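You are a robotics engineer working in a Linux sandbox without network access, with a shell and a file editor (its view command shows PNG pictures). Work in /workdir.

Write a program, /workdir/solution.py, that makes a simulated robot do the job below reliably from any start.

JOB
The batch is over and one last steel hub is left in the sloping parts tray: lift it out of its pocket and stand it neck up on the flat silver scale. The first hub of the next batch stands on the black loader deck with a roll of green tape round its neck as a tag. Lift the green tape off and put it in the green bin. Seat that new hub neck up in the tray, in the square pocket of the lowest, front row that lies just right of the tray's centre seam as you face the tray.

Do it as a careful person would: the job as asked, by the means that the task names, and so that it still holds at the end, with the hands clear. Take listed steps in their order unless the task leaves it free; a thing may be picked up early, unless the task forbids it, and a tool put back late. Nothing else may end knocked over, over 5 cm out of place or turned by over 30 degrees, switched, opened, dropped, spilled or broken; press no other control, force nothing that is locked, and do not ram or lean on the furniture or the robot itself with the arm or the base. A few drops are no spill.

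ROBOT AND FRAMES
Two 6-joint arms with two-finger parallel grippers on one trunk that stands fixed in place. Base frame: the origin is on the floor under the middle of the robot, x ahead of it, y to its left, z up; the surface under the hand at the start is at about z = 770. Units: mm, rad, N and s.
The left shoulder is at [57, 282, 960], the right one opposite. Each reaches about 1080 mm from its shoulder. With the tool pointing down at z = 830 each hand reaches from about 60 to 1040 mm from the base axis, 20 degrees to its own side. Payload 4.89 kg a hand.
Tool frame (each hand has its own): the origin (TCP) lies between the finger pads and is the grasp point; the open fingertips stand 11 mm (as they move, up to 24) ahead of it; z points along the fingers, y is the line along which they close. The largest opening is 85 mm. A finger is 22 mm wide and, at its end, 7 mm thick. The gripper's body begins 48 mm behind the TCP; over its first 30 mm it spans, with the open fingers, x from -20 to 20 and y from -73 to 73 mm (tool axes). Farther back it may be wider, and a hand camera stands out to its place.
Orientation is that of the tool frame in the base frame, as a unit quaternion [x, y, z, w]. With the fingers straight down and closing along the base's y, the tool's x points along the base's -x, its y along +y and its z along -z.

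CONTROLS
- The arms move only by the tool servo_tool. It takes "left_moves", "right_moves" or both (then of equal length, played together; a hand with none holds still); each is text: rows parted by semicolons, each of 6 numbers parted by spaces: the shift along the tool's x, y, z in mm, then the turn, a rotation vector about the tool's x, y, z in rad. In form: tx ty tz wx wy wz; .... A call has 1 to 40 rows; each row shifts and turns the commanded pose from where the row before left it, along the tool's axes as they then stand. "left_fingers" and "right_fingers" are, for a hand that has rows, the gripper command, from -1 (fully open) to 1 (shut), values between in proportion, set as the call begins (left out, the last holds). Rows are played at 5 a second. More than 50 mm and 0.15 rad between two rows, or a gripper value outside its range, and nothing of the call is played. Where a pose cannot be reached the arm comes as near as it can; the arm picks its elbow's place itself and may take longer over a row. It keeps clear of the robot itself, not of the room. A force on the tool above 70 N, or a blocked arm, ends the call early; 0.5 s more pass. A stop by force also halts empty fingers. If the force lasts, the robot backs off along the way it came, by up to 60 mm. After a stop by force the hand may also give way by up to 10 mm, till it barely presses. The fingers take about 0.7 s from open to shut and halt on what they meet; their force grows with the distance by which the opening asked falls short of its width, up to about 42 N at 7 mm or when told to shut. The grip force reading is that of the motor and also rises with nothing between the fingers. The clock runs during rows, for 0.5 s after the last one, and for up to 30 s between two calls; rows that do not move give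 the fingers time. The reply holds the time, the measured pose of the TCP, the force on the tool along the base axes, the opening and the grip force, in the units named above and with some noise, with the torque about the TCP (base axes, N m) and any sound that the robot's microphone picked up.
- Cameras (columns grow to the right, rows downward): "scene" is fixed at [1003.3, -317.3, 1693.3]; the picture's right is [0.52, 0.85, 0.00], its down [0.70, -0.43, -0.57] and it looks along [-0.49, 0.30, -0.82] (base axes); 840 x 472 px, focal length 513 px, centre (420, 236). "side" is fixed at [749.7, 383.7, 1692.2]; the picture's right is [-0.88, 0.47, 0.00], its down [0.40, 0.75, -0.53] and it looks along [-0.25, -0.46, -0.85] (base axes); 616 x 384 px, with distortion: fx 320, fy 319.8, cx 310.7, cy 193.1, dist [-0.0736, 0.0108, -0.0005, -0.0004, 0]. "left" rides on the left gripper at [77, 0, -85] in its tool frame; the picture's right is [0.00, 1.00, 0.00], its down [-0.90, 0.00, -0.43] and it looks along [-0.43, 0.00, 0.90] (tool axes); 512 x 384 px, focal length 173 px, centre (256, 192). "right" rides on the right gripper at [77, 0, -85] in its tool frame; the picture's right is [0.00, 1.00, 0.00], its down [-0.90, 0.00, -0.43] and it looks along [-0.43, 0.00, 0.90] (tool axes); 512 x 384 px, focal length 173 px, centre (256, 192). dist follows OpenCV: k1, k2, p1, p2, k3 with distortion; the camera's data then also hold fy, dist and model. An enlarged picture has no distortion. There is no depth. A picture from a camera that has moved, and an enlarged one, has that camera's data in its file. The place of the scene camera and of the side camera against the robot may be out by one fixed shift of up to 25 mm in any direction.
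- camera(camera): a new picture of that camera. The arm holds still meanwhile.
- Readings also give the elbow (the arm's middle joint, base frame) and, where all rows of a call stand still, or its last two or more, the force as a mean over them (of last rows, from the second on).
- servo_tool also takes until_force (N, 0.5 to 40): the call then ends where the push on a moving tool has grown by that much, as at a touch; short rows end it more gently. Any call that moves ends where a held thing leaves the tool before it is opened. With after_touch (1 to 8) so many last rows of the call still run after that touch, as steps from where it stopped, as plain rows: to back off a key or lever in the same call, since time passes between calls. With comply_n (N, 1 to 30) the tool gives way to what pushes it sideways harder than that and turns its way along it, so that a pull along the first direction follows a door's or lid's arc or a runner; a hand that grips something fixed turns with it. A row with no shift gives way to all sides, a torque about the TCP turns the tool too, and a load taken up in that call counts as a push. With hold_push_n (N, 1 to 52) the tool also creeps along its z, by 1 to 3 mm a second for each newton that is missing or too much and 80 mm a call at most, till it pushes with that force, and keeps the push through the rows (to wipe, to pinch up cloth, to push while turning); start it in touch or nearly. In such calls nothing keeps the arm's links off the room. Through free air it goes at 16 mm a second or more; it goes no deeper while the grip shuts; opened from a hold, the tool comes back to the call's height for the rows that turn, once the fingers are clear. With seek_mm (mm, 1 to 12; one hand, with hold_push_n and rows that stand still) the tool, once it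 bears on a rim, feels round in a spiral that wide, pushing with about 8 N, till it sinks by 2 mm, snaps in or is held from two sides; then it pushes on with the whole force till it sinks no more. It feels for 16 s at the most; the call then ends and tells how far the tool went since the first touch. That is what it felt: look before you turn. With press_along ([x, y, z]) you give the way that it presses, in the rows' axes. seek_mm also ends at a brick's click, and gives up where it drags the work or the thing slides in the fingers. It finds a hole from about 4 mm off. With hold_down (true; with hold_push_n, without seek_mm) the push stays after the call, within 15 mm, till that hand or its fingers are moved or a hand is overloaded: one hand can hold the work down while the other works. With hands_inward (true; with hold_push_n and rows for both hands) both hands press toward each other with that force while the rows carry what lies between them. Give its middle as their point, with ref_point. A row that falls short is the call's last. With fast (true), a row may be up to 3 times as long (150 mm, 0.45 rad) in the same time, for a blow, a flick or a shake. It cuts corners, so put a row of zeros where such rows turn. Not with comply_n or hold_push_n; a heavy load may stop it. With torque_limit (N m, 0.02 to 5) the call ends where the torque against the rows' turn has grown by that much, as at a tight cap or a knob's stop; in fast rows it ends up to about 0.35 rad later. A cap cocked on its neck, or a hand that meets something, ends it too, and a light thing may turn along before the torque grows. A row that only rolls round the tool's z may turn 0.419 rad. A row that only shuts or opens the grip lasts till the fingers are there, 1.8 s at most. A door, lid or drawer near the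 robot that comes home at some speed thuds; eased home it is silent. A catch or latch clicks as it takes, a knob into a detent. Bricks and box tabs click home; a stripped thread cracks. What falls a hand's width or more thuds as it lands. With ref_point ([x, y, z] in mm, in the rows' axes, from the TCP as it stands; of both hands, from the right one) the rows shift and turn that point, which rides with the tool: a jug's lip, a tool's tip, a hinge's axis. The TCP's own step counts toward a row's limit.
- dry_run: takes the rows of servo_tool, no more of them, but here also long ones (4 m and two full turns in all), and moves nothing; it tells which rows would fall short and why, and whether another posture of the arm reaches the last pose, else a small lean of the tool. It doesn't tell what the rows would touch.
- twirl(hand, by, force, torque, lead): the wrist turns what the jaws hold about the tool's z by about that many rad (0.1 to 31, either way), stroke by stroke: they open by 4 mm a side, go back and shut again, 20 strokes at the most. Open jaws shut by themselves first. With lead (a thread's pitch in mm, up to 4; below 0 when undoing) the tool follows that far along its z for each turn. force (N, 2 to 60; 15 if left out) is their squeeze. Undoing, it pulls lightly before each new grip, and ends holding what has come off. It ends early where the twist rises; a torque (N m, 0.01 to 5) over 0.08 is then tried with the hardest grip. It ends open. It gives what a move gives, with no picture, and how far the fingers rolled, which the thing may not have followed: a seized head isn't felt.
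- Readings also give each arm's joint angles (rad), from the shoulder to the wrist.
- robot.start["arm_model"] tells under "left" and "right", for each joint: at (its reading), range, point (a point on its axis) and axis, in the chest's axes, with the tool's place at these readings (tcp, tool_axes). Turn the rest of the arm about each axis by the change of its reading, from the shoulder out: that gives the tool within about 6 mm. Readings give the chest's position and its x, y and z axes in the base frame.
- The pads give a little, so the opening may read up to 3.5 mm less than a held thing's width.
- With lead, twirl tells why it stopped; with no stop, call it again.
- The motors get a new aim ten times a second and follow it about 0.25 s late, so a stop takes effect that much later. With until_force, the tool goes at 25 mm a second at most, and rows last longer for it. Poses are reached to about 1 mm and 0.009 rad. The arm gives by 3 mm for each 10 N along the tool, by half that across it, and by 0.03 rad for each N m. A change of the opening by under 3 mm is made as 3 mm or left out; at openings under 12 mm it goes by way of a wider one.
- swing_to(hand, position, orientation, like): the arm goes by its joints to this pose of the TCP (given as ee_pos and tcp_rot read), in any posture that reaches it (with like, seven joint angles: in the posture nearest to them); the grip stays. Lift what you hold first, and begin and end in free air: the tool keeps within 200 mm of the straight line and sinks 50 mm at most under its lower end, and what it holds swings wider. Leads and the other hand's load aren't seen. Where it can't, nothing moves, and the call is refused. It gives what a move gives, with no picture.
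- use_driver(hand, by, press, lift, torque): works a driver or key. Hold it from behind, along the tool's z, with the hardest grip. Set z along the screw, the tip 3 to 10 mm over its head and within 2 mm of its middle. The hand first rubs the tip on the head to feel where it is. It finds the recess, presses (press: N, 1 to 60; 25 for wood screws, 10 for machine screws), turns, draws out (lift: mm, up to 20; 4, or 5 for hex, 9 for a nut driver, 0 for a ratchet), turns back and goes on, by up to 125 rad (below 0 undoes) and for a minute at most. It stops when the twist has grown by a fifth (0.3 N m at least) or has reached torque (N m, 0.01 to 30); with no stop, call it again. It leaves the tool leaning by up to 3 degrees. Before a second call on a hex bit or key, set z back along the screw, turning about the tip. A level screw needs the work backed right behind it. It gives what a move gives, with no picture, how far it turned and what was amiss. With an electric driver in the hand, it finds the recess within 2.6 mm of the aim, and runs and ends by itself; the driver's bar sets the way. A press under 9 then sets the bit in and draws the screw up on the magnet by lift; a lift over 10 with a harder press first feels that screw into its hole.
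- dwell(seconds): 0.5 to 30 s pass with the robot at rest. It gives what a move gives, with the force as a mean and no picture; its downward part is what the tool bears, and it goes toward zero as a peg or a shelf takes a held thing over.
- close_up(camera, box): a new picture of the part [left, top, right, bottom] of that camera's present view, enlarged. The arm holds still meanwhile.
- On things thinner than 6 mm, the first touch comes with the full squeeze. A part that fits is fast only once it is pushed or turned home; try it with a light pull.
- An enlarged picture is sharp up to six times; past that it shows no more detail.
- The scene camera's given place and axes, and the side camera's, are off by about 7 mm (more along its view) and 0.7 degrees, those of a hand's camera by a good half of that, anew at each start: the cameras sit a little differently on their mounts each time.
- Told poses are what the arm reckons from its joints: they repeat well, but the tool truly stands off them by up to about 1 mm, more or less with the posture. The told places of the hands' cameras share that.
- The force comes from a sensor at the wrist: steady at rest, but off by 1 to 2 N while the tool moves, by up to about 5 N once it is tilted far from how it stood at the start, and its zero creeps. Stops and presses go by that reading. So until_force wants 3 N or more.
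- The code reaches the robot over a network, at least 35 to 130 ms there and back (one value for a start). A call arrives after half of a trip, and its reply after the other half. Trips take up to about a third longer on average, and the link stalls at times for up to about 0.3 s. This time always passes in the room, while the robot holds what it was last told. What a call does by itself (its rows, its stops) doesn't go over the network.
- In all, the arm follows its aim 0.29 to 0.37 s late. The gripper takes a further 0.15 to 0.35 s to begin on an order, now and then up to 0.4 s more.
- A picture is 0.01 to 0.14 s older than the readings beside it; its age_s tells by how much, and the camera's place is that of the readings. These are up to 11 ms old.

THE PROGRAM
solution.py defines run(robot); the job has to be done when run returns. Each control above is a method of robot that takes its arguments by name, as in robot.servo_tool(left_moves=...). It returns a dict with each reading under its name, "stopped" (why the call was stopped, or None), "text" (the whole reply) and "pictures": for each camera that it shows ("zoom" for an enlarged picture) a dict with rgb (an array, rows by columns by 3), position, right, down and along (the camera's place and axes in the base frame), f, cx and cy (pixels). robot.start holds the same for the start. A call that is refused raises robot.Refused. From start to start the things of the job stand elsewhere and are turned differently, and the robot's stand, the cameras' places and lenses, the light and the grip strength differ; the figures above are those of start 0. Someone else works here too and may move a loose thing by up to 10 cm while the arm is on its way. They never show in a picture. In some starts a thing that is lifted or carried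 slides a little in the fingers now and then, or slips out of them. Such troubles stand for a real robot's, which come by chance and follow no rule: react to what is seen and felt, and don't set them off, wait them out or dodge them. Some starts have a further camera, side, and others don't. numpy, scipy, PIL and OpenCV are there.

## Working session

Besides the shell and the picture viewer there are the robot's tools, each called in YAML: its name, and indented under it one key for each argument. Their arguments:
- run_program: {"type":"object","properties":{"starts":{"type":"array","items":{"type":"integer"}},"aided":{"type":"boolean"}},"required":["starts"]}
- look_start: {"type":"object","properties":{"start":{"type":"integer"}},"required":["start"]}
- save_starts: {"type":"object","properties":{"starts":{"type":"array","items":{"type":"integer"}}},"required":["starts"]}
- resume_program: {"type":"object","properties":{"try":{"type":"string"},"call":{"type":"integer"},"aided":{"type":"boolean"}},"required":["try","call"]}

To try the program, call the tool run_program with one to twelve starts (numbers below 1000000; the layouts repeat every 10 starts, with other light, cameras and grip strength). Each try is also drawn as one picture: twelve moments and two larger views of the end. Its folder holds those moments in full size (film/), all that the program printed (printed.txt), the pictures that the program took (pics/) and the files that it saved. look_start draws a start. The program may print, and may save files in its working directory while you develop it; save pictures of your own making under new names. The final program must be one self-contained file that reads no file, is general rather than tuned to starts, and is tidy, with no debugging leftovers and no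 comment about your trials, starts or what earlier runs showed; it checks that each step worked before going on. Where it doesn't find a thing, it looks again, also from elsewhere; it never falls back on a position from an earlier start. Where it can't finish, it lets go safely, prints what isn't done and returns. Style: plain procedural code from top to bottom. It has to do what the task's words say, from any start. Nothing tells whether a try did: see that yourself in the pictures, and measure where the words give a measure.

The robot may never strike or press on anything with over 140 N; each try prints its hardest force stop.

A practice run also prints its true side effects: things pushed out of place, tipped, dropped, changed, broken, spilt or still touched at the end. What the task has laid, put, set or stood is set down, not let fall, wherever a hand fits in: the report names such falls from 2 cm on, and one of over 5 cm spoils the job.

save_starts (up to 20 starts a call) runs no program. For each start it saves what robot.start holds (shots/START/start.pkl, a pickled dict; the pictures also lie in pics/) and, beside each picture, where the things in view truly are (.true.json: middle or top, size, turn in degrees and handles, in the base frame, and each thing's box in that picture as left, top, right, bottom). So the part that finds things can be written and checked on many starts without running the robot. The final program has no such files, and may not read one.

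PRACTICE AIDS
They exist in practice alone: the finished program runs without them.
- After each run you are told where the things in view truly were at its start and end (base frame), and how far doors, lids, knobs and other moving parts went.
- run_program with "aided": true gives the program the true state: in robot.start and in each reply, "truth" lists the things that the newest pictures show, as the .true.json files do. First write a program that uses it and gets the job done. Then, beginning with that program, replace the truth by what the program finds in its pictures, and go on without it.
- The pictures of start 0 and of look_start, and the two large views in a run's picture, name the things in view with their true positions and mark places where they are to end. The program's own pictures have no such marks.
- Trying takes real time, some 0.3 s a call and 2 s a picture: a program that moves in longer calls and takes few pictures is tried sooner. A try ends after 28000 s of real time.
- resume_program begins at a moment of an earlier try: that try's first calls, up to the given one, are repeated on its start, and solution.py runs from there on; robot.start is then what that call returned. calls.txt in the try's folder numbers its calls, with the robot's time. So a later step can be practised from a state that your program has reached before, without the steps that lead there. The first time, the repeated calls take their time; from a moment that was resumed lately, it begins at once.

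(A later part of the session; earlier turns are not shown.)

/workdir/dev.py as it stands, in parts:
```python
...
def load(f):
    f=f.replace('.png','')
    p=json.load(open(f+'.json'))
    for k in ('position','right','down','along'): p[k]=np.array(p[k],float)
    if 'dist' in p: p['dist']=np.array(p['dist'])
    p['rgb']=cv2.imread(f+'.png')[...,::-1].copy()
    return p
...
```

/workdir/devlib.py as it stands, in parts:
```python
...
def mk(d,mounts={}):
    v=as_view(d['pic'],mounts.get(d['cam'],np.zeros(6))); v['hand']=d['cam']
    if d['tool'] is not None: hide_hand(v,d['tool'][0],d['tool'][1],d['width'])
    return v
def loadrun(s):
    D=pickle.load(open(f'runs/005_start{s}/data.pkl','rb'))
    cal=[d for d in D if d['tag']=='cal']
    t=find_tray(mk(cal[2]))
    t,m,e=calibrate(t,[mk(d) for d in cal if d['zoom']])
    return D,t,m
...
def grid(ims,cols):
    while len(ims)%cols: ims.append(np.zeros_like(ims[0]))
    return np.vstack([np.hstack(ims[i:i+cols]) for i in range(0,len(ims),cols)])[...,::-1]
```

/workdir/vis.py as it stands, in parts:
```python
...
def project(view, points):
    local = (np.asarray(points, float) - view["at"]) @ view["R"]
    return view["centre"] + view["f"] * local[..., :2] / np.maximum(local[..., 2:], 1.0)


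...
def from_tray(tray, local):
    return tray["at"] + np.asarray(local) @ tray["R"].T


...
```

```bash
cd /workdir && cat src/c_tray.py src/d_round.py
```

```text
# ---------------------------------------------------------------- the tray

def dark_quads(view):
    """Four-cornered patches that are darker than their surroundings."""
    groups = []
    for level in np.geomspace(25, 235, 26):
        dark = (view["grey"] < level).astype(np.uint8)
        for outline in cv2.findContours(dark, cv2.RETR_LIST, cv2.CHAIN_APPROX_NONE)[0]:
            area = -cv2.contourArea(outline, True)
            if not 70 < area < 20000:
                continue
            hull = cv2.convexHull(outline)
            quad = cv2.approxPolyDP(hull, 0.05 * cv2.arcLength(hull, True), True)
            if len(quad) != 4 or not 0.88 < cv2.contourArea(quad) / area < 1.12:
                continue
            quad = quad[:, 0].astype(float)
            if not in_sight(view, quad).all():
                continue
            for group in groups:
                if np.linalg.norm(group[-1].mean(0) - quad.mean(0)) < 0.3 * np.sqrt(area):
                    group.append(quad)
                    break
            else:
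                groups.append([quad])
    return np.array([group[len(group) * 2 // 3] for group in groups]).reshape(-1, 4, 2)


def grow_lattice(quads, seed):
    """Lattice cells and picture middles of the quads that continue the seed quad's pattern."""
    square = np.array([[-1, -1], [1, -1], [1, 1], [-1, 1]]) * POCKET / 2
    warp = cv2.getPerspectiveTransform(np.float32(quads[seed]), np.float32(square))
    for rings in (1, 1, 2, 3, 5, 8):
        flat = cv2.perspectiveTransform(quads.reshape(1, -1, 2), warp).reshape(-1, 4, 2)
        cells = np.rint(flat.mean(1) / PITCH)
        corners = flat - flat.mean(1, keepdims=True)
        fits = ((np.abs(flat.mean(1) - cells * PITCH).max(1) < 17)
                & (np.abs(np.abs(corners) - POCKET / 2).max((1, 2)) < 10)
                & (np.abs(cells).max(1) <= rings))
        model = cells[fits, None] * PITCH + np.sign(corners[fits]) * POCKET / 2
        warp = None if fits.sum() < 2 else cv2.findHomography(quads[fits].reshape(-1, 2),
                                                              model.reshape(-1, 2))[0]
        if warp is None:
            return [], []
    return cells[fits], quads[fits].mean(1)


def pocket_local(column, row):
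    """Columns count from the seam to the left as one faces the tray, rows from the front."""
    column, row = np.broadcast_arrays(column, row)
    return np.stack([row * STEP, column * STEP + np.sign(column) * SEAM_MARGIN, 0.0 * row], -1)


def from_tray(tray, local):
    return tray["at"] + np.asarray(local) @ tray["R"].T


def pocket_floor(tray, column, row):
    return from_tray(tray, pocket_local(column, row) - POCKET_DEPTH * UP)


def plane_pose(view, model, pixels):
    """Frame in which the flat model's points show at these pixels, and the misfit in mm."""
    flat = (pixels - view["centre"]) / view["f"]
    _, spin, shift = cv2.solvePnP(model, flat, np.eye(3), None, flags=cv2.SOLVEPNP_IPPE)
    spin, shift = cv2.solvePnPRefineLM(model, flat, np.eye(3), None, spin, shift)
    frame = {"at": view["at"] + view["R"] @ shift[:, 0], "R": view["R"] @ cv2.Rodrigues(spin)[0]}
    misses = on_plane(view, pixels, frame["at"], frame["R"][:, 2]) - from_tray(frame, model)
    return frame, float(np.linalg.norm(misses, axis=1).mean())


def find_tray(view):
    """The tray's frame from one picture, or None.

    The origin lies on the plate where the seam crosses the front row; x runs up the slope,
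    y to the left and z out of the plate.
    """
    quads = dark_quads(view)
    seeds = sorted(range(len(quads)), key=lambda k: -cv2.contourArea(np.float32(quads[k])))
    grown = [grow_lattice(quads, seed) for seed in seeds[:30]]
    cells, pixels = max(grown, key=lambda pair: len(pair[0]), default=([], []))
    if len(cells) < 10:
        return None
    axes = plane_pose(view, np.c_[cells * PITCH, np.zeros(len(cells))], pixels)[0]["R"]
    uphill = max(([a, b] for a in (-1, 1) for b in (-1, 1)), key=lambda d: axes[2, :2] @ d)
    rows = (cells @ uphill).astype(int)
    columns = (cells @ [-uphill[1], uphill[0]] * np.sign(axes[2, 2])).astype(int)
    for seam in set(range(columns.min(), columns.max())) - set(columns):
        front = rows.min() - (rows.min() + seam + 1) % 2
        tray, misfit = plane_pose(view, pocket_local(columns - seam, rows - front), pixels)
        if misfit < 3 and 5 < angle(tray["R"][:, 2], UP) < 30 and seam_shows(view, tray):
            return tray
    return None


def seam_shows(view, tray):
    """True if a thin dark line runs up the middle, and the plate ends just before the front row."""
    def shade(xs, ys):
        x, y = np.meshgrid(xs, ys, indexing="ij")
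        pixels = project(view, from_tray(tray, np.stack([x, y, 0 * x], -1)))
        return np.log(sample(view["grey"], pixels) + 25)[in_sight(view, pixels).all(1)]

    strip = shade(np.linspace(-60, 200, 40), np.arange(-12, 12.1, 1.0))
    plate, deck = shade([-75, -60, -45], [-12, 12]), shade([-135, -150, -165], [-12, 12])
    if len(strip) < 10 or len(plate) < 2 or len(deck) < 2:
        return False
    dip = np.mean((strip[:, :-14] + strip[:, 14:]) / 2 - strip[:, 7:-7], 0)
    return bool(dip.max() > 0.025 and np.median(deck) < np.median(plate) - 0.25)


def pockets():
    """Column and row of the pockets in the tray's front part."""
    return [(c, r) for r in range(5) for c in range(-5, 6)
            if c and (c + r) % 2 and abs(c) <= r + 3]


def pocket_edges():
    """Points on the pockets' rims in the tray's frame, with tangents that keep the hole to the left."""
    corners = np.array([[1, 0, 0], [0, 1, 0], [-1, 0, 0], [0, -1, 0], [1, 0, 0]]) * POCKET / np.sqrt(2)
    sides = np.diff(corners, axis=0)
    rim = (corners[:4, None] + np.array([0.25, 0.5, 0.75])[:, None] * sides[:, None]).reshape(-1, 3)
    middles = pocket_local(*np.transpose(pockets()))
    return ((middles[:, None] + rim).reshape(-1, 3),
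            np.tile(np.repeat(unit(sides), 3, 0), (len(middles), 1)))


def calibrate(tray, views):
    """Fit the tray's frame and each hand camera's mounting error to the pockets' rims.

    Returns the tray, the mounting errors by hand and the median misfit in mm.
    """
    points, tangents = pocket_edges()
    hands = sorted({view["hand"] for view in views})

    def unpack(x):
        mounts = {hand: x[6 * k + 6:6 * k + 12] for k, hand in enumerate(hands)}
        return dict(tray, at=tray["at"] + x[:3],
                    R=tray["R"] @ Rotation.from_rotvec(x[3:6]).as_matrix()), mounts

    def misfit(x, found):
        frame, mounts = unpack(x)
        parts = []
        for view, (keep, marks, normals, size) in zip(views, found):
            pixels = project(remount(view, mounts[view["hand"]]), frame["at"] + points[keep] @ frame["R"].T)
            parts.append(((pixels - marks) * normals).sum(1) * size)
        return np.concatenate(parts + [x[6:] / np.tile([8, 8, 8, 0.015, 0.015, 0.015], len(hands))])

    x = np.zeros(6 + 6 * len(hands))
    for reach in (14, 6, 2.5, 1.5):
        frame, mounts = unpack(x)
        world, found = frame["at"] + points @ frame["R"].T, []
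        for view in views:
            view = remount(view, mounts[view["hand"]])
            pixels, normals, offsets, slopes = edge_search(view, world, tangents @ frame["R"].T, reach)
            offset, height = best_peak(offsets, slopes)
            marks = pixels + offset[:, None] * normals
            keep = in_sight(view, pixels) & in_sight(view, marks) & (height > 0.025)
            size = (world[keep] - view["at"]) @ view["R"][:, 2] / view["f"]
            found.append((keep, marks[keep], normals[keep], size))
        x = least_squares(misfit, x, args=(found,), loss="soft_l1", f_scale=reach / 6,
                          x_scale=np.tile([1, 1, 1, 0.004, 0.004, 0.004], 1 + len(hands))).x
    return (*unpack(x), float(np.median(np.abs(misfit(x, found)))))


# ---------------------------------------------------------------- hubs and tape

def outline(shape, at, axis, eye):
    """Points and tangents of the edges of a round thing that can be seen from the eye."""
    u, v = across(axis)
    points, tangents = [], []
    for radius, height in shape["creases"]:
        turns = np.linspace(0, 2 * np.pi, int(radius * 2), endpoint=False)[:, None]
        points.append(at + height * axis + radius * (np.cos(turns) * u + np.sin(turns) * v))
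        tangents.append(np.cos(turns) * v - np.sin(turns) * u)
    aside = (eye - at) - ((eye - at) @ axis) * axis
    distance, towards = np.linalg.norm(aside), unit(aside)
    for (radius, low), (other, high) in zip(shape["profile"][:-1], shape["profile"][1:]):
        if radius == other and distance > radius + 10:
            lean = radius / distance
            heights = np.arange(low + 1.5, high - 1, 2.0)[:, None]
            for side in (-1, 1):
                out = lean * towards + side * np.sqrt(1 - lean ** 2) * np.cross(axis, towards)
                points.append(at + radius * out + heights * axis)
                tangents.append(np.tile(axis, (len(heights), 1)))
    points, tangents = np.concatenate(points), np.concatenate(tangents)
    path = (points - at)[:, None] + unit(eye - points)[:, None] * (np.arange(1, 26) ** 1.4)[:, None]
    height = path @ axis
    radius = np.sqrt(np.maximum((path ** 2).sum(2) - height ** 2, 0))
    outer = np.interp(height, shape["profile"][:, 1], shape["profile"][:, 0], 0, 0)
    inner = np.where(height > shape["bore"][1], shape["bore"][0] + 0.1, 0)
    free = ~((radius < outer - 0.1) & (radius > inner)).any(1)
    return points[free], tangents[free]


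def hull_points(shape, at, axis):
    u, v = across(axis)
    turns = np.linspace(0, 2 * np.pi, 24, endpoint=False)[:, None]
    ring = np.cos(turns) * u + np.sin(turns) * v
    return np.concatenate([at + height * axis + radius * ring for radius, height in shape["profile"]])


def fit_round(shape, views, at, axis, locked=(), reaches=(5, 4, 3, 2, 1.5, 1.2, 1)):
    """Draw the thing's edges onto those in the pictures.

    locked holds motions (shift, turn) that the thing cannot make. Returns the thing: its middle,
    its axis and the share of its edges that the pictures bear out.
    """
    hits = np.zeros(0)
    for reach in reaches:
        rows, misses, weights = [], [], []
        for view in views:
            points, tangents = outline(shape, at, axis, view["at"])
            seen = in_sight(view, project(view, points))
            points, tangents = points[seen], tangents[seen]
            if len(points) < 30:
                continue
            pixels, normals, offsets, slopes = edge_search(view, points, tangents, reach)
            nearness = np.exp(-(offsets / offsets[-1]) ** 2)
            offset, height = best_peak(offsets, np.abs(slopes) * nearness)
            marks = pixels + offset[:, None] * normals
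            plane = unit(np.cross(rays(view, marks), rays(view, marks + normals[:, ::-1] * [1, -1])))
            rows.append(np.c_[plane, np.cross(points - at, plane) / 30])
            misses.append(((view["at"] - points) * plane).sum(1))
            weights.append(height ** 2 / (height ** 2 + 0.03 ** 2))
        if not rows:
            return {"shape": shape, "at": at, "axis": axis, "score": 0.0}
        rows, misses, weights = (np.concatenate(part) for part in (rows, misses, weights))
        stiffness = 0.3 * np.eye(6) + sum(1e4 * np.outer(motion, motion) for motion in locked)
        step = np.zeros(6)
        for _ in range(4):
            hits = weights / (1 + ((rows @ step - misses) / (0.4 * reach)) ** 2)
            step = np.linalg.solve(rows.T @ (rows * hits[:, None]) + stiffness, rows.T @ (hits * misses))
        at, axis = at + step[:3], Rotation.from_rotvec(step[3:] / 30).apply(axis)
    return {"shape": shape, "at": at, "axis": axis, "score": float(hits.mean())}


def resting(normal):
    """The motions that a thing standing flat on a surface cannot make."""
    return [np.r_[normal, 0, 0, 0]] + [np.r_[0, 0, 0, side] for side in across(normal)]


def templates(shape):
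    """Axes spread over all directions, and the thing's edge pattern as seen along z for each."""
    if "templates" not in shape:
        k = np.arange(420) + 0.5
        z = 1 - 2 * k / len(k)
        axes = np.c_[np.sqrt(1 - z * z) * np.cos(2.39996 * k), np.sqrt(1 - z * z) * np.sin(2.39996 * k), z]
        camera = {"at": np.array([0.0, 0.0, -280.0]), "R": np.eye(3), "f": 280 / CELL,
                  "centre": np.full(2, PATCH // 2)}
        bank = np.zeros((len(axes), 2, PATCH, PATCH), np.float32)
        for pattern, axis in zip(bank, axes):
            points, tangents = outline(shape, np.zeros(3), axis, camera["at"])
            pixels = project(camera, points)
            x, y = unit(project(camera, points + tangents) - pixels).T
            col, row = np.rint(pixels).astype(int).clip(0, PATCH - 1).T
            for plane, value in zip(pattern, (y * y - x * x, -2 * x * y)):
                np.add.at(plane, (row, col), value)
                plane[:] = cv2.GaussianBlur(plane, (0, 0), 0.6)
            pattern /= np.sqrt(np.maximum(np.hypot(*pattern), 0.35))
        bank = bank.reshape(len(axes), -1)
        shape["templates"] = axes, bank / np.linalg.norm(bank, axis=1, keepdims=True)
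    return shape["templates"]


def match_round(shape, view, spot, like=None):
    """The best rough pose (strength, middle, axis) within a tile round the spot."""
    distance = np.linalg.norm(spot - view["at"])
    ahead = unit(spot - view["at"])
    size = 2 * (PATCH + int(TILE / CELL))
    camera = {"at": view["at"], "R": np.stack([*across(ahead), ahead], 1), "f": 2 * distance / CELL,
              "centre": np.full(2, (size - 1) / 2)}
    pixels = project(view, view["at"] + distance * rays(camera, np.stack(np.meshgrid(*[np.arange(size)] * 2), -1)))
    seen = in_sight(view, pixels)
    if not seen[PATCH:-PATCH, PATCH:-PATCH].any():
        return 0.0, spot, UP
    shade = cv2.GaussianBlur(np.log(sample(view["grey"], pixels) + 25), (0, 0), 0.6)
    gy, gx = np.gradient(shade)
    weight = cv2.erode(seen.astype(np.float32), np.ones((3, 3))) / (gx * gx + gy * gy + 0.04 ** 2)
    field = np.stack([cv2.resize(np.float32(part * weight), None, fx=0.5, fy=0.5, interpolation=cv2.INTER_AREA)
                      for part in (gx * gx - gy * gy, 2 * gx * gy)])
    windows = np.lib.stride_tricks.sliding_window_view(field, (2, PATCH, PATCH))[0]
    axes, bank = templates(shape)
    axes = axes @ camera["R"].T
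    if like is not None:
        allowed = axes @ like > np.cos(np.radians(20))
        axes, bank = axes[allowed], bank[allowed]
    strengths = windows.reshape(*windows.shape[:2], -1) @ bank.T
    row, col, k = np.unravel_index(np.argmax(strengths), strengths.shape)
    ray = rays(camera, 2 * (np.array([col, row]) + PATCH // 2) + 0.5)
    return float(strengths[row, col, k]), view["at"] + distance * ray, axes[k]
```

```bash
cd /workdir && cat devlib.py t2.py lib0.py build.sh mont.py; cat solution.py | tail -120
```

```text
import pickle,time,os,numpy as np,cv2
import vis
from vis import *
np.set_printoptions(precision=2,suppress=True,linewidth=200)
def mk(d,mounts={}):
    v=as_view(d['pic'],mounts.get(d['cam'],np.zeros(6))); v['hand']=d['cam']
    if d['tool'] is not None: hide_hand(v,d['tool'][0],d['tool'][1],d['width'])
    return v
def loadrun(s):
    D=pickle.load(open(f'runs/005_start{s}/data.pkl','rb'))
    cal=[d for d in D if d['tag']=='cal']
    t=find_tray(mk(cal[2]))
    t,m,e=calibrate(t,[mk(d) for d in cal if d['zoom']])
    return D,t,m
def draw(v,th,scale=1):
    im=cv2.resize(v['rgb'],None,fx=scale,fy=scale,interpolation=cv2.INTER_CUBIC)
    p,_=outline(th['shape'],th['at'],th['axis'],v['at'])
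    px=project(v,p)
    for q,ok in zip(px,in_sight(v,px)):
        q=(q+0.5)*scale-0.5
        cv2.circle(im,(int(round(q[0]*4)),int(round(q[1]*4))),4,(255,0,0) if ok else (0,0,255),-1,cv2.LINE_AA,2)
    return im
def crop(v,th,size=400,half=55):
    c=project(v,th['at']); w=half*v['f']/((th['at']-v['at'])@v['R'][:,2]); sc=size/2/w
    im=draw(v,th,sc); c=(c+.5)*sc
    return cv2.getRectSubPix(im,(size,size),(float(c[0]),float(c[1])))
def hubtruth(d,near):
    return min([t for t in d['truth'] if t['name']=='steel hub'],key=lambda t:np.linalg.norm(np.array(t['centre'])-near))
def aim(v,z):
    return on_plane(v,np.array(v['rgb'].shape[1::-1])/2,np.array([0,0,z]),UP)
def grid(ims,cols):
    while len(ims)%cols: ims.append(np.zeros_like(ims[0]))
    return np.vstack([np.hstack(ims[i:i+cols]) for i in range(0,len(ims),cols)])[...,::-1]
from devlib import *
ims=[]
t0=time.time(); templates(HUB); print('bank',time.time()-t0)
for s in range(13,23):
    D,tray,m=loadrun(s)
    F=[d for d in D if d['tag']=='fall' and d['zoom']]
    V=[mk(d,m) for d in F]
    T=hubtruth(F[0],aim(V[0],805)); c=np.array(T['centre'])
    t0=time.time()
    st,at,ax=match_round(HUB,V[0],c+[15,-20,0])
    t1=time.time()
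    a=fit_round(HUB,V[:1],at,ax); b=fit_round(HUB,V,a['at'],a['axis'])
    print(s,round(st,2),at-c,round(angle(ax,UP)),'| one',a['at']-c,round(angle(a['axis'],UP),1),round(a['score'],2),'| two',b['at']-c,round(angle(b['axis'],UP),1),T['tilt'],round(b['score'],2),round(t1-t0,2),round(time.time()-t1,2))
    if s in (13,15,16,19,20,22): ims+=[crop(V[0],b,480)]
cv2.imwrite('v/a.png',grid(ims,3))
import numpy as np, cv2, pickle
from scipy.spatial.transform import Rotation as Rot
DOWN = np.diag([-1.0, 1.0, -1.0])
N = np.array([-np.sin(np.radians(15)), 0, np.cos(np.radians(15))])
UP = np.array([0,0,1.0])
S = {'data': [], 'log': open('log.txt', 'w')}
def log(*a): print(*a, file=S['log'], flush=True)
def note(r):
    S['r'] = r
    return r
def pose(hand):
    r = S['r']
    return np.array(r[hand+'_ee_pos'], float), Rot.from_quat(r[hand+'_tcp_rot']).as_matrix()
def rows_to(p0, R0, p1, R1, step=45.0, turn=0.13):
    rv = Rot.from_matrix(R0.T @ R1).as_rotvec()
    n = min(40, max(1, int(np.ceil(max(np.linalg.norm(p1-p0)/step, np.linalg.norm(rv)/turn)))))
    rows = []; R = R0
    for i in range(n):
        rows.append(np.r_[R.T @ (p1-p0)/n, rv/n])
        R = R @ Rot.from_rotvec(rv/n).as_matrix()
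    return rows
def text(rows):
    return '; '.join(' '.join('%.4f' % v for v in r) for r in rows)
def move(robot, hand, p, R, step=45.0, **kw):
    p0, R0 = pose(hand)
    rows = rows_to(p0, R0, np.array(p, float), R, step)
    r = note(robot.servo_tool(**{hand+'_moves': text(rows)}, **kw))
    p2, R2 = pose(hand)
    log(r['time'], hand, 'to', np.round(p,1), 'at', p2, 'roterr', np.round(Rot.from_matrix(R.T@R2).as_rotvec(),3), r['stopped'], r[hand+'_wrist_force'], r[hand+'_gripper_width'], r[hand+'_gripper_force'], [l for l in r['text'].split('\n') if 'sound' in l or 'heard' in l or 'micro' in l])
    return r
def rz(a): return Rot.from_euler('z', a, degrees=True).as_matrix()
def ry(a): return Rot.from_euler('y', a, degrees=True).as_matrix()
def rx(a): return Rot.from_euler('x', a, degrees=True).as_matrix()
def shot(robot, cam, tag, at=None, half=70):
    if at is None:
        r = robot.camera(camera=cam); pic = r['pictures'][cam]; S['pic', cam] = pic
    else:
        p = S['pic', cam]; d = np.array(at)-p['position']; z = d@p['along']
        u, v = p['cx']+p['f']*(d@p['right'])/z, p['cy']+p['f']*(d@p['down'])/z
        w = half*p['f']/z
        H, W = p['rgb'].shape[:2]
        box = [max(0,u-w), max(0,v-w), min(W,u+w), min(H,v+w)]
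        if box[2]-box[0] < 12 or box[3]-box[1] < 12: return []
        r = robot.close_up(camera=cam, box=[int(b) for b in box]); pic = r['pictures']['zoom']
    T = r['truth']; T = T['things'] if isinstance(T, dict) else T
    S['data'].append(dict(tag=tag, cam=cam, zoom=at is not None, pic=pic, truth=T, tool=pose(cam) if cam in ('left','right') else None, width=S['r'].get(cam+'_gripper_width')))
    if at is None: log('  truth', tag, [(t['name'][-4:], t.get('centre'), t.get('tilt'), t.get('yaw')) for t in T if 'centre' in t and 'button' not in t['name']])
    return T
def get(T, name, near=None):
    L = [t for t in T if t['name']==name]
    if near is not None: L.sort(key=lambda t: np.linalg.norm(np.array(t['centre'])-near))
    return L[0]
def grip(robot, hand, v):
    r = note(robot.servo_tool(**{hand+'_moves': '0 0 0 0 0 0; 0 0 0 0 0 0', hand+'_fingers': v}))
    log('grip', hand, v, r[hand+'_gripper_width'], r[hand+'_gripper_force'], r[hand+'_wrist_force'], r['time'], r['stopped'])
CAM = np.array([77,0,-85.0])
def view(robot, hand, at, R, dist, ang=10):
    a = np.radians(ang)
    d = R@np.array([-np.sin(a),0,np.cos(a)])
    return move(robot, hand, np.array(at)-d*dist-R@CAM, R)
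cat src/[a-z]_*.py > ${1:-vis.py}
import sys,cv2,numpy as np,os
out=sys.argv[1]; cols=int(sys.argv[2]); fs=sys.argv[3:]
ims=[cv2.imread(f) for f in fs]
H=max(i.shape[0] for i in ims); W=max(i.shape[1] for i in ims)
rows=(len(ims)+cols-1)//cols
M=np.zeros((rows*H,cols*W,3),np.uint8)
for k,(i,f) in enumerate(zip(ims,fs)):
    y,x=k//cols*H,k%cols*W
    M[y:y+i.shape[0],x:x+i.shape[1]]=i
    cv2.putText(M,os.path.basename(f)[:-4],(x+4,y+14),0,0.5,(0,255,255),1)
cv2.imwrite(out,M)
    if near is not None: L.sort(key=lambda t: np.linalg.norm(np.array(t['centre'])-near))
    return L[0]
def grip(robot, hand, v):
    r = note(robot.servo_tool(**{hand+'_moves': '0 0 0 0 0 0; 0 0 0 0 0 0', hand+'_fingers': v}))
    log('grip', hand, v, r[hand+'_gripper_width'], r[hand+'_gripper_force'], r[hand+'_wrist_force'], r['time'], r['stopped'])
CAM = np.array([77,0,-85.0])
def view(robot, hand, at, R, dist, ang=10):
    a = np.radians(ang)
    d = R@np.array([-np.sin(a),0,np.cos(a)])
    return move(robot, hand, np.array(at)-d*dist-R@CAM, R)
class Lost(Exception): pass
def carry(robot, hand, p, R, step, **kw):
    r = move(robot, hand, p, R, step, **kw)
    if r[hand+'_gripper_width'] < 10: raise Lost(hand)
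def fallen(robot, hand, name, k=0):
    p, R = pose(hand)
    note(robot.dwell(seconds=4))
    move(robot, hand, [p[0], p[1], 1000], R, **{hand+'_fingers': -1})
    view(robot, hand, [p[0], p[1], 800], DOWN, 340)
    T = shot(robot, hand, 'fall_survey')
    L = [t for t in T if t['name']==name]
    L.sort(key=lambda t: (not t['tilt']>20, np.linalg.norm(np.array(t['centre'])-p)))
    if not L: return
    c = np.array(L[0]['centre'])
    shot(robot, hand, 'fall_survey', p*[1,1,0]+[0,0,800], 200)
    for R in (DOWN, rz(60)@rx(0)@ry(-15)@DOWN):
        view(robot, hand, c, R, 240)
        shot(robot, hand, 'fall'); shot(robot, hand, 'fall', c, 75)
    return c
def job(robot):
    T = robot.start['truth']; T = T['things'] if isinstance(T, dict) else T
    pk = np.array(get(T, 'middle front tray pocket')['top'])
    move(robot, 'right', [520,-250,1120], DOWN); shot(robot, 'right', 'survey')
    move(robot, 'left', [520,200,1120], DOWN); shot(robot, 'left', 'survey')
    shot(robot, 'scene', 'survey')
    c = pk+[30,53,15]
    for R in (ry(-25)@DOWN, ry(-15)@rz(-80)@DOWN, ry(5)@DOWN, ry(-15)@rz(90)@DOWN):
        view(robot, 'left', c, R, 240); T = shot(robot, 'left', 'cal'); shot(robot, 'left', 'cal', c, 160)
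    RT = ry(-15)@rz(90)@DOWN; RF = rz(90)@DOWN
    old = np.array(get(T, 'steel hub', pk+[0,200,0])['centre'])
    move(robot, 'left', old+N*110, RT)
    T = shot(robot, 'left', 'old_above'); shot(robot, 'left', 'old_above', old)
    old = np.array(get(T, 'steel hub', pk+[0,200,0])['centre'])
    move(robot, 'left', old+N*27, RT, step=20)
    shot(robot, 'left', 'old_at'); shot(robot, 'left', 'old_at', old, 55)
    grip(robot, 'left', 1)
    carry(robot, 'left', old+N*52, RT, 10)
    T = shot(robot, 'left', 'held'); shot(robot, 'left', 'held', old+N*25, 55)
    pan = np.array(get(T, 'parts scale pan')['top'])
    carry(robot, 'left', [pan[0]+130, pan[1]+40, 895], RF, 25)
    T = shot(robot, 'left', 'held_scale')
    pan = np.array(get(T, 'parts scale pan')['top'])
    carry(robot, 'left', pan+[0,0,80], RF, 25)
    T = shot(robot, 'left', 'held_scale'); shot(robot, 'left', 'held', pan+[0,0,53], 55)
    carry(robot, 'left', pan+[0,0,58], RF, 3, until_force=5)
    grip(robot, 'left', -1)
    move(robot, 'left', pan+[0,0,150], RF)
    T = shot(robot, 'left', 'on_scale'); shot(robot, 'left', 'on_scale', pan+[0,0,36])
    tape = np.array(get(T, 'insulating tape')['centre'])
    move(robot, 'left', [500,330,1100], DOWN)
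    for R in (ry(-25)@rz(40)@DOWN,):
        view(robot, 'right', c+[0,-100,0], R, 260); shot(robot, 'right', 'cal'); shot(robot, 'right', 'cal', c+[0,-100,0], 160)
    move(robot, 'right', tape+[0,0,130], DOWN)
    T = shot(robot, 'right', 'tape_above')
    tape = np.array(get(T, 'insulating tape')['centre']); shot(robot, 'right', 'tape_above', tape)
    move(robot, 'right', tape+[0,0,55], DOWN)
    T = shot(robot, 'right', 'tape_near')
    tape = np.array(get(T, 'insulating tape')['centre']); shot(robot, 'right', 'tape_near', tape)
    move(robot, 'right', tape+[0,0,11], DOWN, step=20)
    shot(robot, 'right', 'tape_at')
    grip(robot, 'right', 1)
    carry(robot, 'right', tape+[0,0,70], DOWN, 15)
    T = shot(robot, 'right', 'tape_held')
    b = get(T, 'green parts bin')
    yaw = (b['yaw']+90) % 180 - 90
    RB = rz(yaw)@DOWN
    carry(robot, 'right', [b['centre'][0], b['centre'][1], 888], RB, 30)
    T = shot(robot, 'right', 'over_bin')
    b = get(T, 'green parts bin')
    carry(robot, 'right', [b['centre'][0], b['centre'][1], 888], RB, 30)
    carry(robot, 'right', [b['centre'][0], b['centre'][1], 815], RB, 30)
    carry(robot, 'right', [b['centre'][0], b['centre'][1], 785], RB, 3, until_force=5)
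    grip(robot, 'right', -1)
    move(robot, 'right', [b['centre'][0], b['centre'][1], 930], RB)
    T = shot(robot, 'right', 'in_bin'); shot(robot, 'right', 'in_bin', np.array(b['centre'])-[0,0,25])
    move(robot, 'right', [500,-330,1100], DOWN)
    new = np.array(get(T, 'steel hub', tape)['centre'])
    move(robot, 'left', new+[0,0,130], RF)
    T = shot(robot, 'left', 'new_above')
    new = np.array(get(T, 'steel hub', tape)['centre']); shot(robot, 'left', 'new_above', new)
    move(robot, 'left', new+[0,0,27], RF, step=20)
    shot(robot, 'left', 'new_at'); shot(robot, 'left', 'new_at', new, 55)
    grip(robot, 'left', 1)
    carry(robot, 'left', new+[0,0,45], RF, 10)
    shot(robot, 'left', 'held')
    carry(robot, 'left', pk+[-180,-20,0], RF, 25)
    carry(robot, 'left', pk+[-150,-15,70], RF, 25)
    carry(robot, 'left', pk+N*86, RT, 25)
    shot(robot, 'left', 'over_pocket'); shot(robot, 'left', 'held', pk+N*59, 55)
    carry(robot, 'left', pk+N*56, RT, 3, until_force=8)
    shot(robot, 'left', 'seated')
    grip(robot, 'left', -1)
    move(robot, 'left', pk+N*160, RT)
    shot(robot, 'left', 'in_pocket'); shot(robot, 'left', 'in_pocket', pk+N*36)
    rng = np.random.default_rng(int(robot.start['left_ee_pos'][0]*10))
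    move(robot, 'left', pk+N*66, RT, 20); grip(robot, 'left', 1)
    carry(robot, 'left', pk+N*110, RT, 20)
    carry(robot, 'left', pk+[rng.uniform(-160,60), rng.uniform(-60,150), 120], ry(-rng.uniform(0,25))@RF, 20)
    grip(robot, 'left', -1)
    raise Lost('left')
def run(robot):
    note(robot.start)
    try:
        job(robot)
    except Lost as e:
        hand = e.args[0]
        print('lost', hand, S['r']['time'], S['data'][-1]['tag'])
        fallen(robot, hand, 'steel hub' if hand=='left' else 'insulating tape')
    finally:
        pickle.dump(S['data'], open('data.pkl','wb'))
```

View /workdir/start0/pics/000_scene.png

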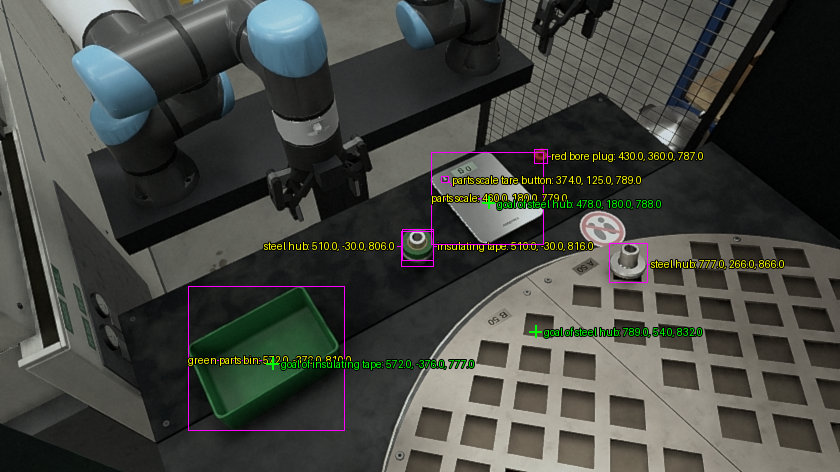

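```bash
cd /workdir && python3 - <<'E'
from devlib import *
ims=[]
for s in (13,14,15,17):
    D=pickle.load(open(f'runs/005_start{s}/data.pkl','rb'))
    S=[d for d in D if d['tag']=='survey']
    for d in S:
        ims.append(cv2.resize(d['pic']['rgb'],(512,384)))
cv2.imwrite('v/a.png',grid(ims,3))
E
```

```text
(no output)
```

View /workdir/v/a.png

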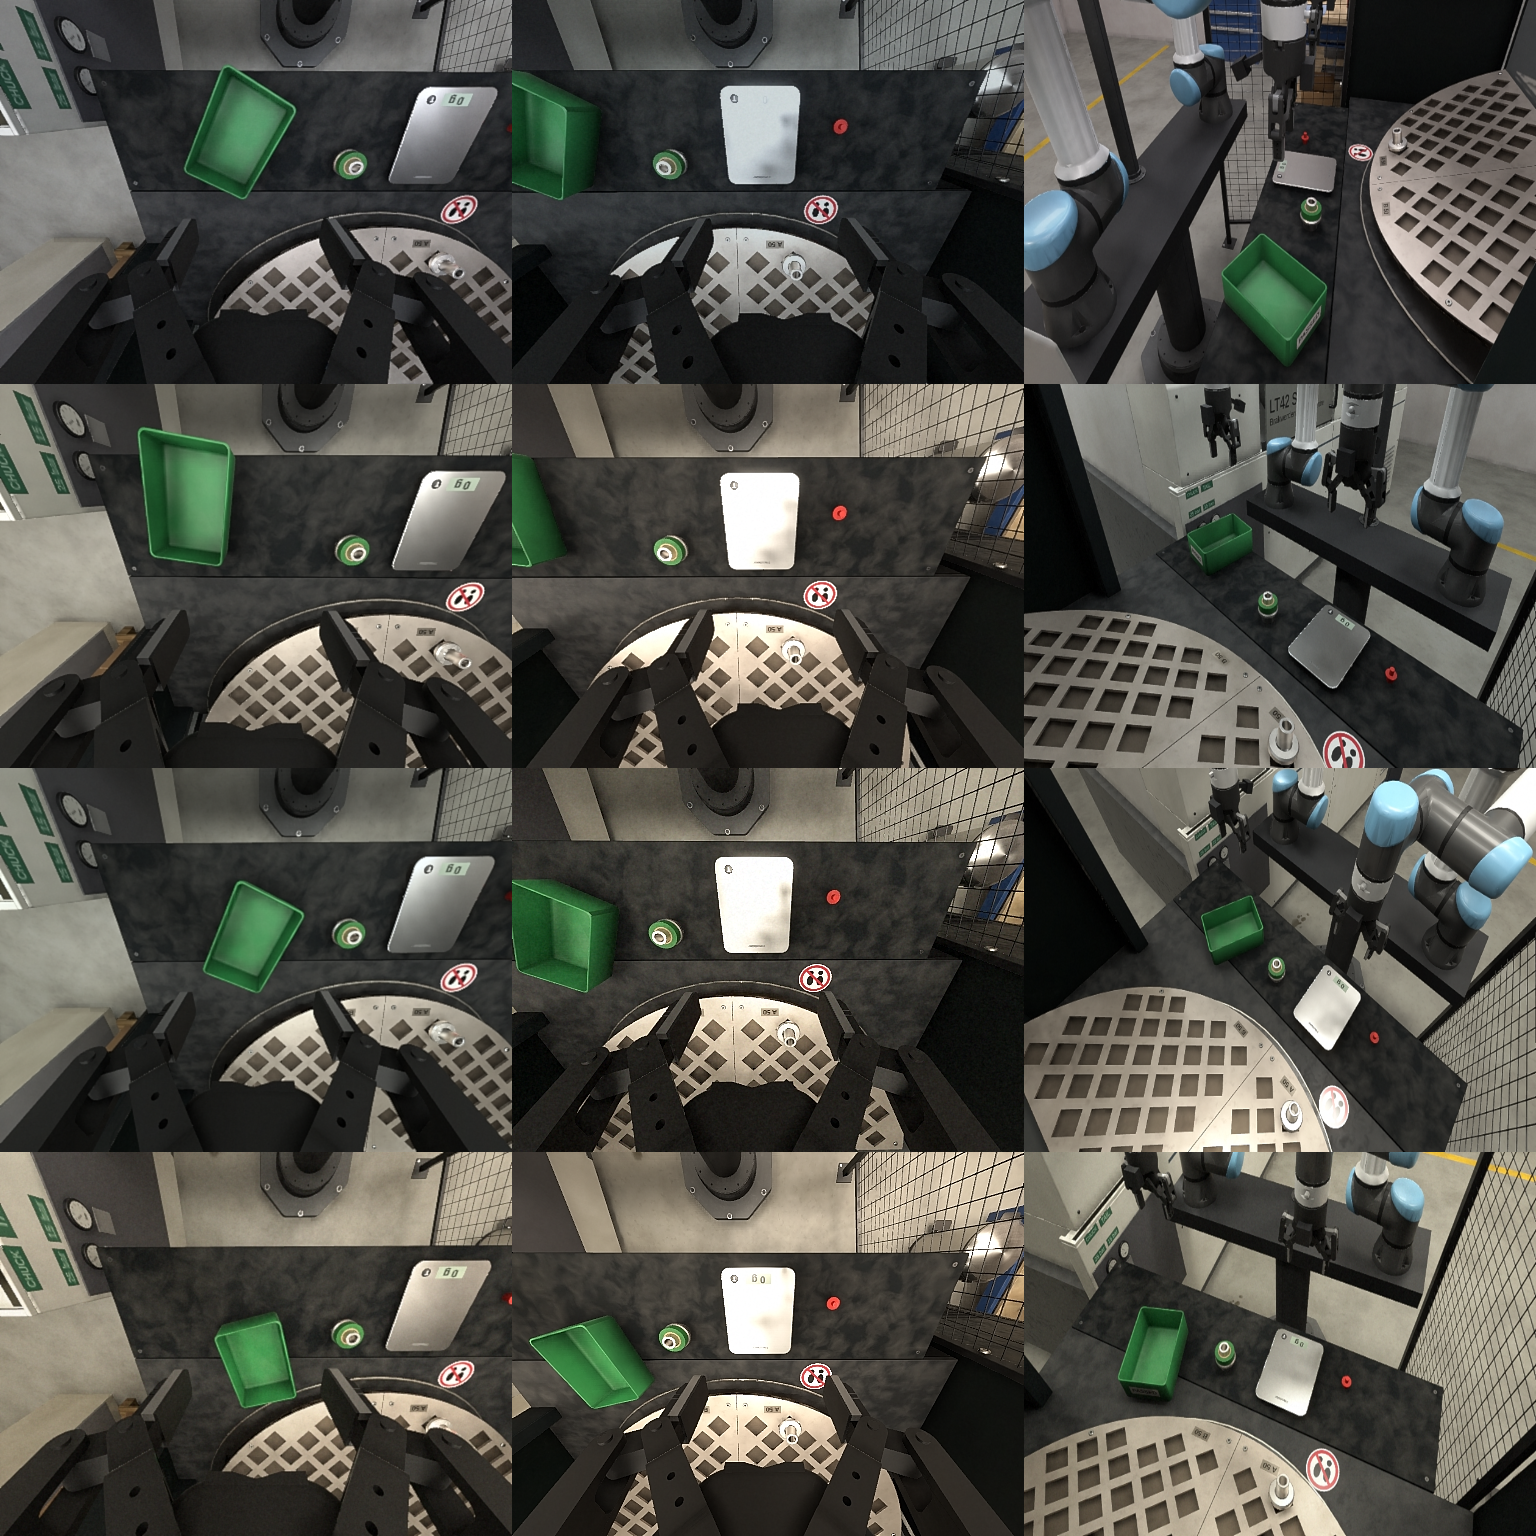

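```bash
cd /workdir && sh build.sh && python3 - <<'E'
from devlib import *
S=pickle.load(open('shots/0/start.pkl','rb'))
for h in ('left',):
    m=S['arm_model'][h]
    print(m if not isinstance(m,dict) else {k:v for k,v in m.items()})
D,tray,m=loadrun(17)
print(tray['at'],tray['R'])
ims=[]
for d in D:
    if d['tag'] in('cal','held_scale','tape_above','new_above') and not d['zoom']:
        v=mk(d,m); im=cv2.resize(v['rgb'],None,fx=1.5,fy=1.5,interpolation=cv2.INTER_CUBIC)
        im=(255*(im/255.)**0.6).astype(np.uint8)
        t=np.linspace(0,2*np.pi,200)
        for R in (540,):
            P=from_tray(tray,np.c_[R-97+R*np.cos(t),R*np.sin(t),0*t])
            for q in project(v,P): cv2.circle(im,tuple(int(round(x)) for x in (q+.5)*1.5-.5),1,(255,0,0),-1)
        ims.append(im)
cv2.imwrite('v/a.png',grid([ims[i] for i in (0,1,4,6)],2))
E
```

```text
{'at': [0.02199, -0.1419, 0.0, 1.64986, 1.50936, 1.56992, 0.02356], 'range': [[-2.96706, 2.96706], [-1.65806, 1.95477], [0.0, 0.0], [0.03491, 2.86234], [-1.15192, 4.76475], [-2.96706, 2.96706], [-3.05433, 3.05433]], 'point': [[60.0, 420.0, 0.0], [57.0, 282.0, 0.0], [57.0, 282.0, 0.0], [-0.2, 414.3, 420.7], [390.9, 405.7, 445.3], [388.1, 278.7, 445.3], [488.2, 276.4, 345.5]], 'axis': [[0.0, 0.0, -1.0], [0.022, 0.9998, 0.0], [0.0, 0.0, 0.0], [0.022, 0.9998, 0.0], [-0.022, -0.9998, 0.0], [0.9998, -0.022, 0.0014], [-0.0014, 0.0008, 1.0]], 'slides': [False, False, False, False, False, False, False], 'tcp': [488.4, 276.3, 203.4], 'tool_axes': [[-1.0, -0.0014, -0.0014], [-0.0014, 1.0, -0.0008], [0.0014, -0.0008, -1.0]]}
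[886.5  111.37 845.33] [[ 0.97  0.   -0.26]
 [-0.    1.   -0.  ]
 [ 0.26  0.    0.97]]
```

View /workdir/v/a.png

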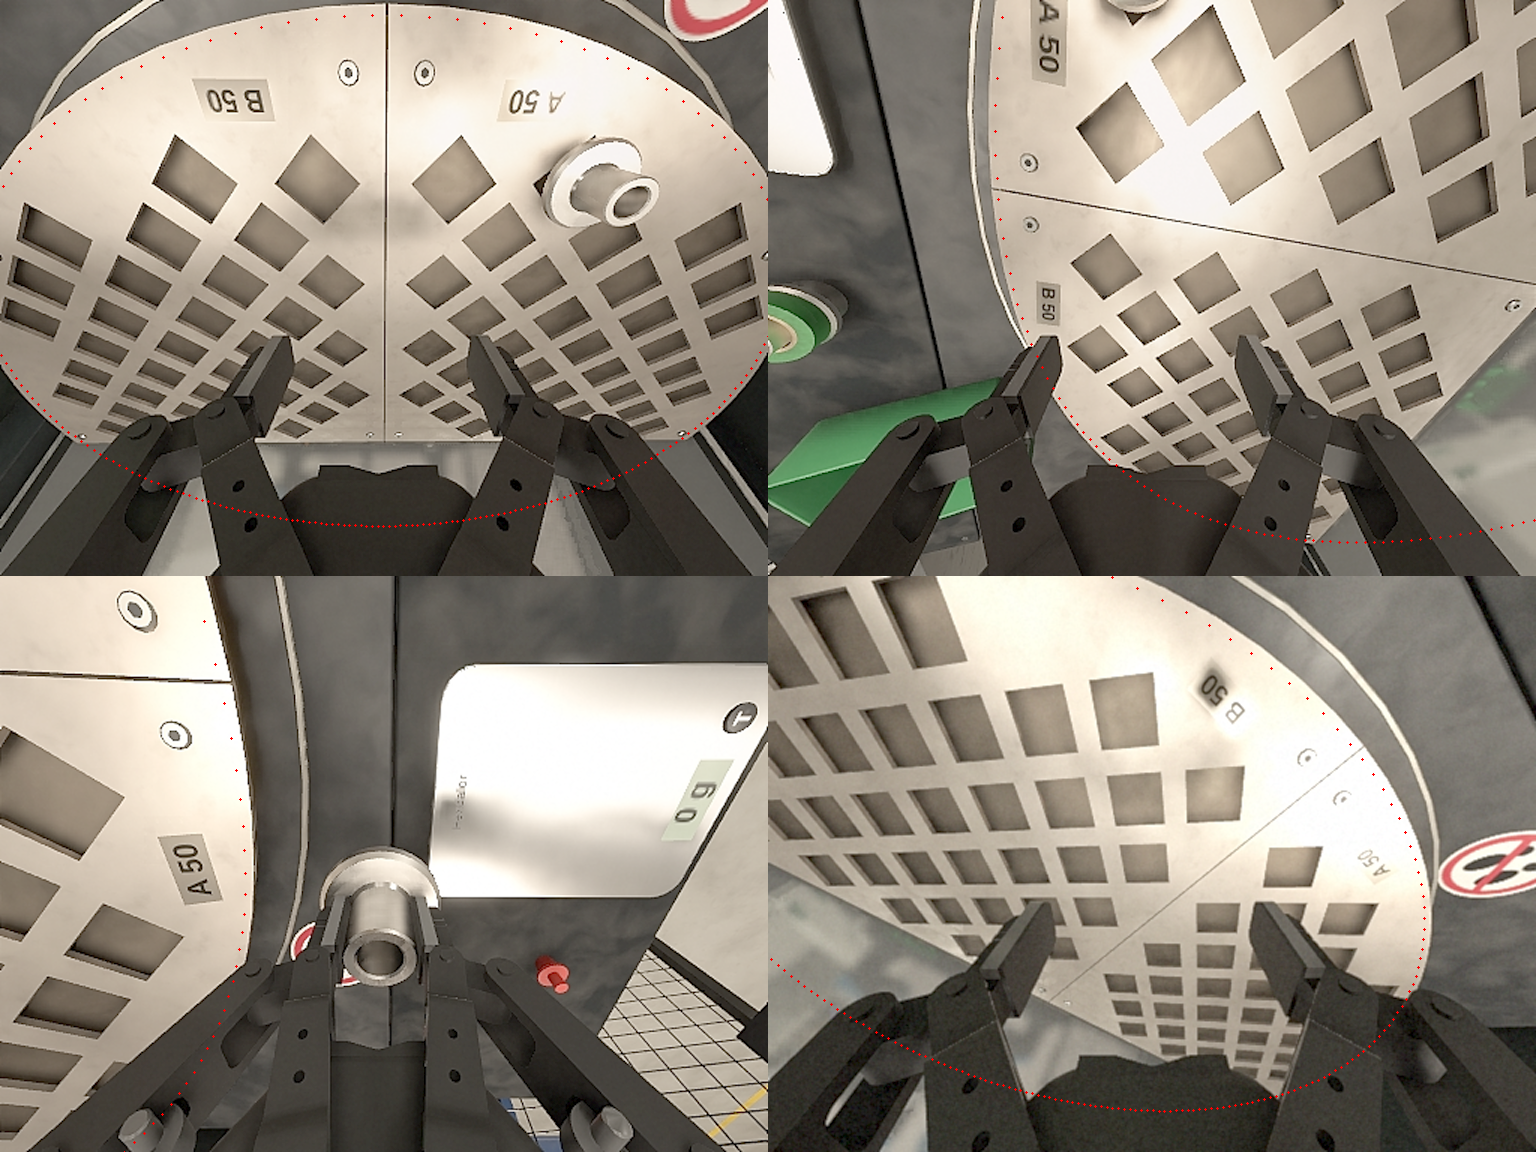

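```bash
cd /workdir && python3 - <<'E'
from devlib import *
def ortho(v,o,ex,ey,nx,ny,c=0.8):
    X,Y=np.meshgrid(np.arange(nx)*c,np.arange(ny)*c,indexing='ij')
    P=o+X[...,None]*ex+Y[...,None]*ey
    px=project(v,P).astype(np.float32)
    im=cv2.remap(v['rgb'],px[...,0],px[...,1],cv2.INTER_CUBIC)
    return (255*(im/255.)**0.55).astype(np.uint8)
ims=[]
D,tray,m=loadrun(17)
for d in D:
    if d['tag'] in('survey','cal','held_scale','on_scale','tape_above','new_above','fall_survey') and not d['zoom'] and d['cam']!='scene':
        v=mk(d,m)
        o=np.array([tray['at'][0]-220,tray['at'][1]-300,770])
        im=ortho(v,o,np.array([1,0,0]),np.array([0,1,0]),250,750)
        for k in range(0,200,20): cv2.line(im,(0,int(k/0.8)),(750,int(k/0.8)),(255,0,0) if k==100 else (0,0,255),1)
        cv2.putText(im,d['tag']+str(v['at'].round()),(5,15),0,0.5,(0,255,255),1)
        ims.append(im)
cv2.imwrite('v/a.png',grid(ims[:10],2))
E
```

```text
(no output)
```

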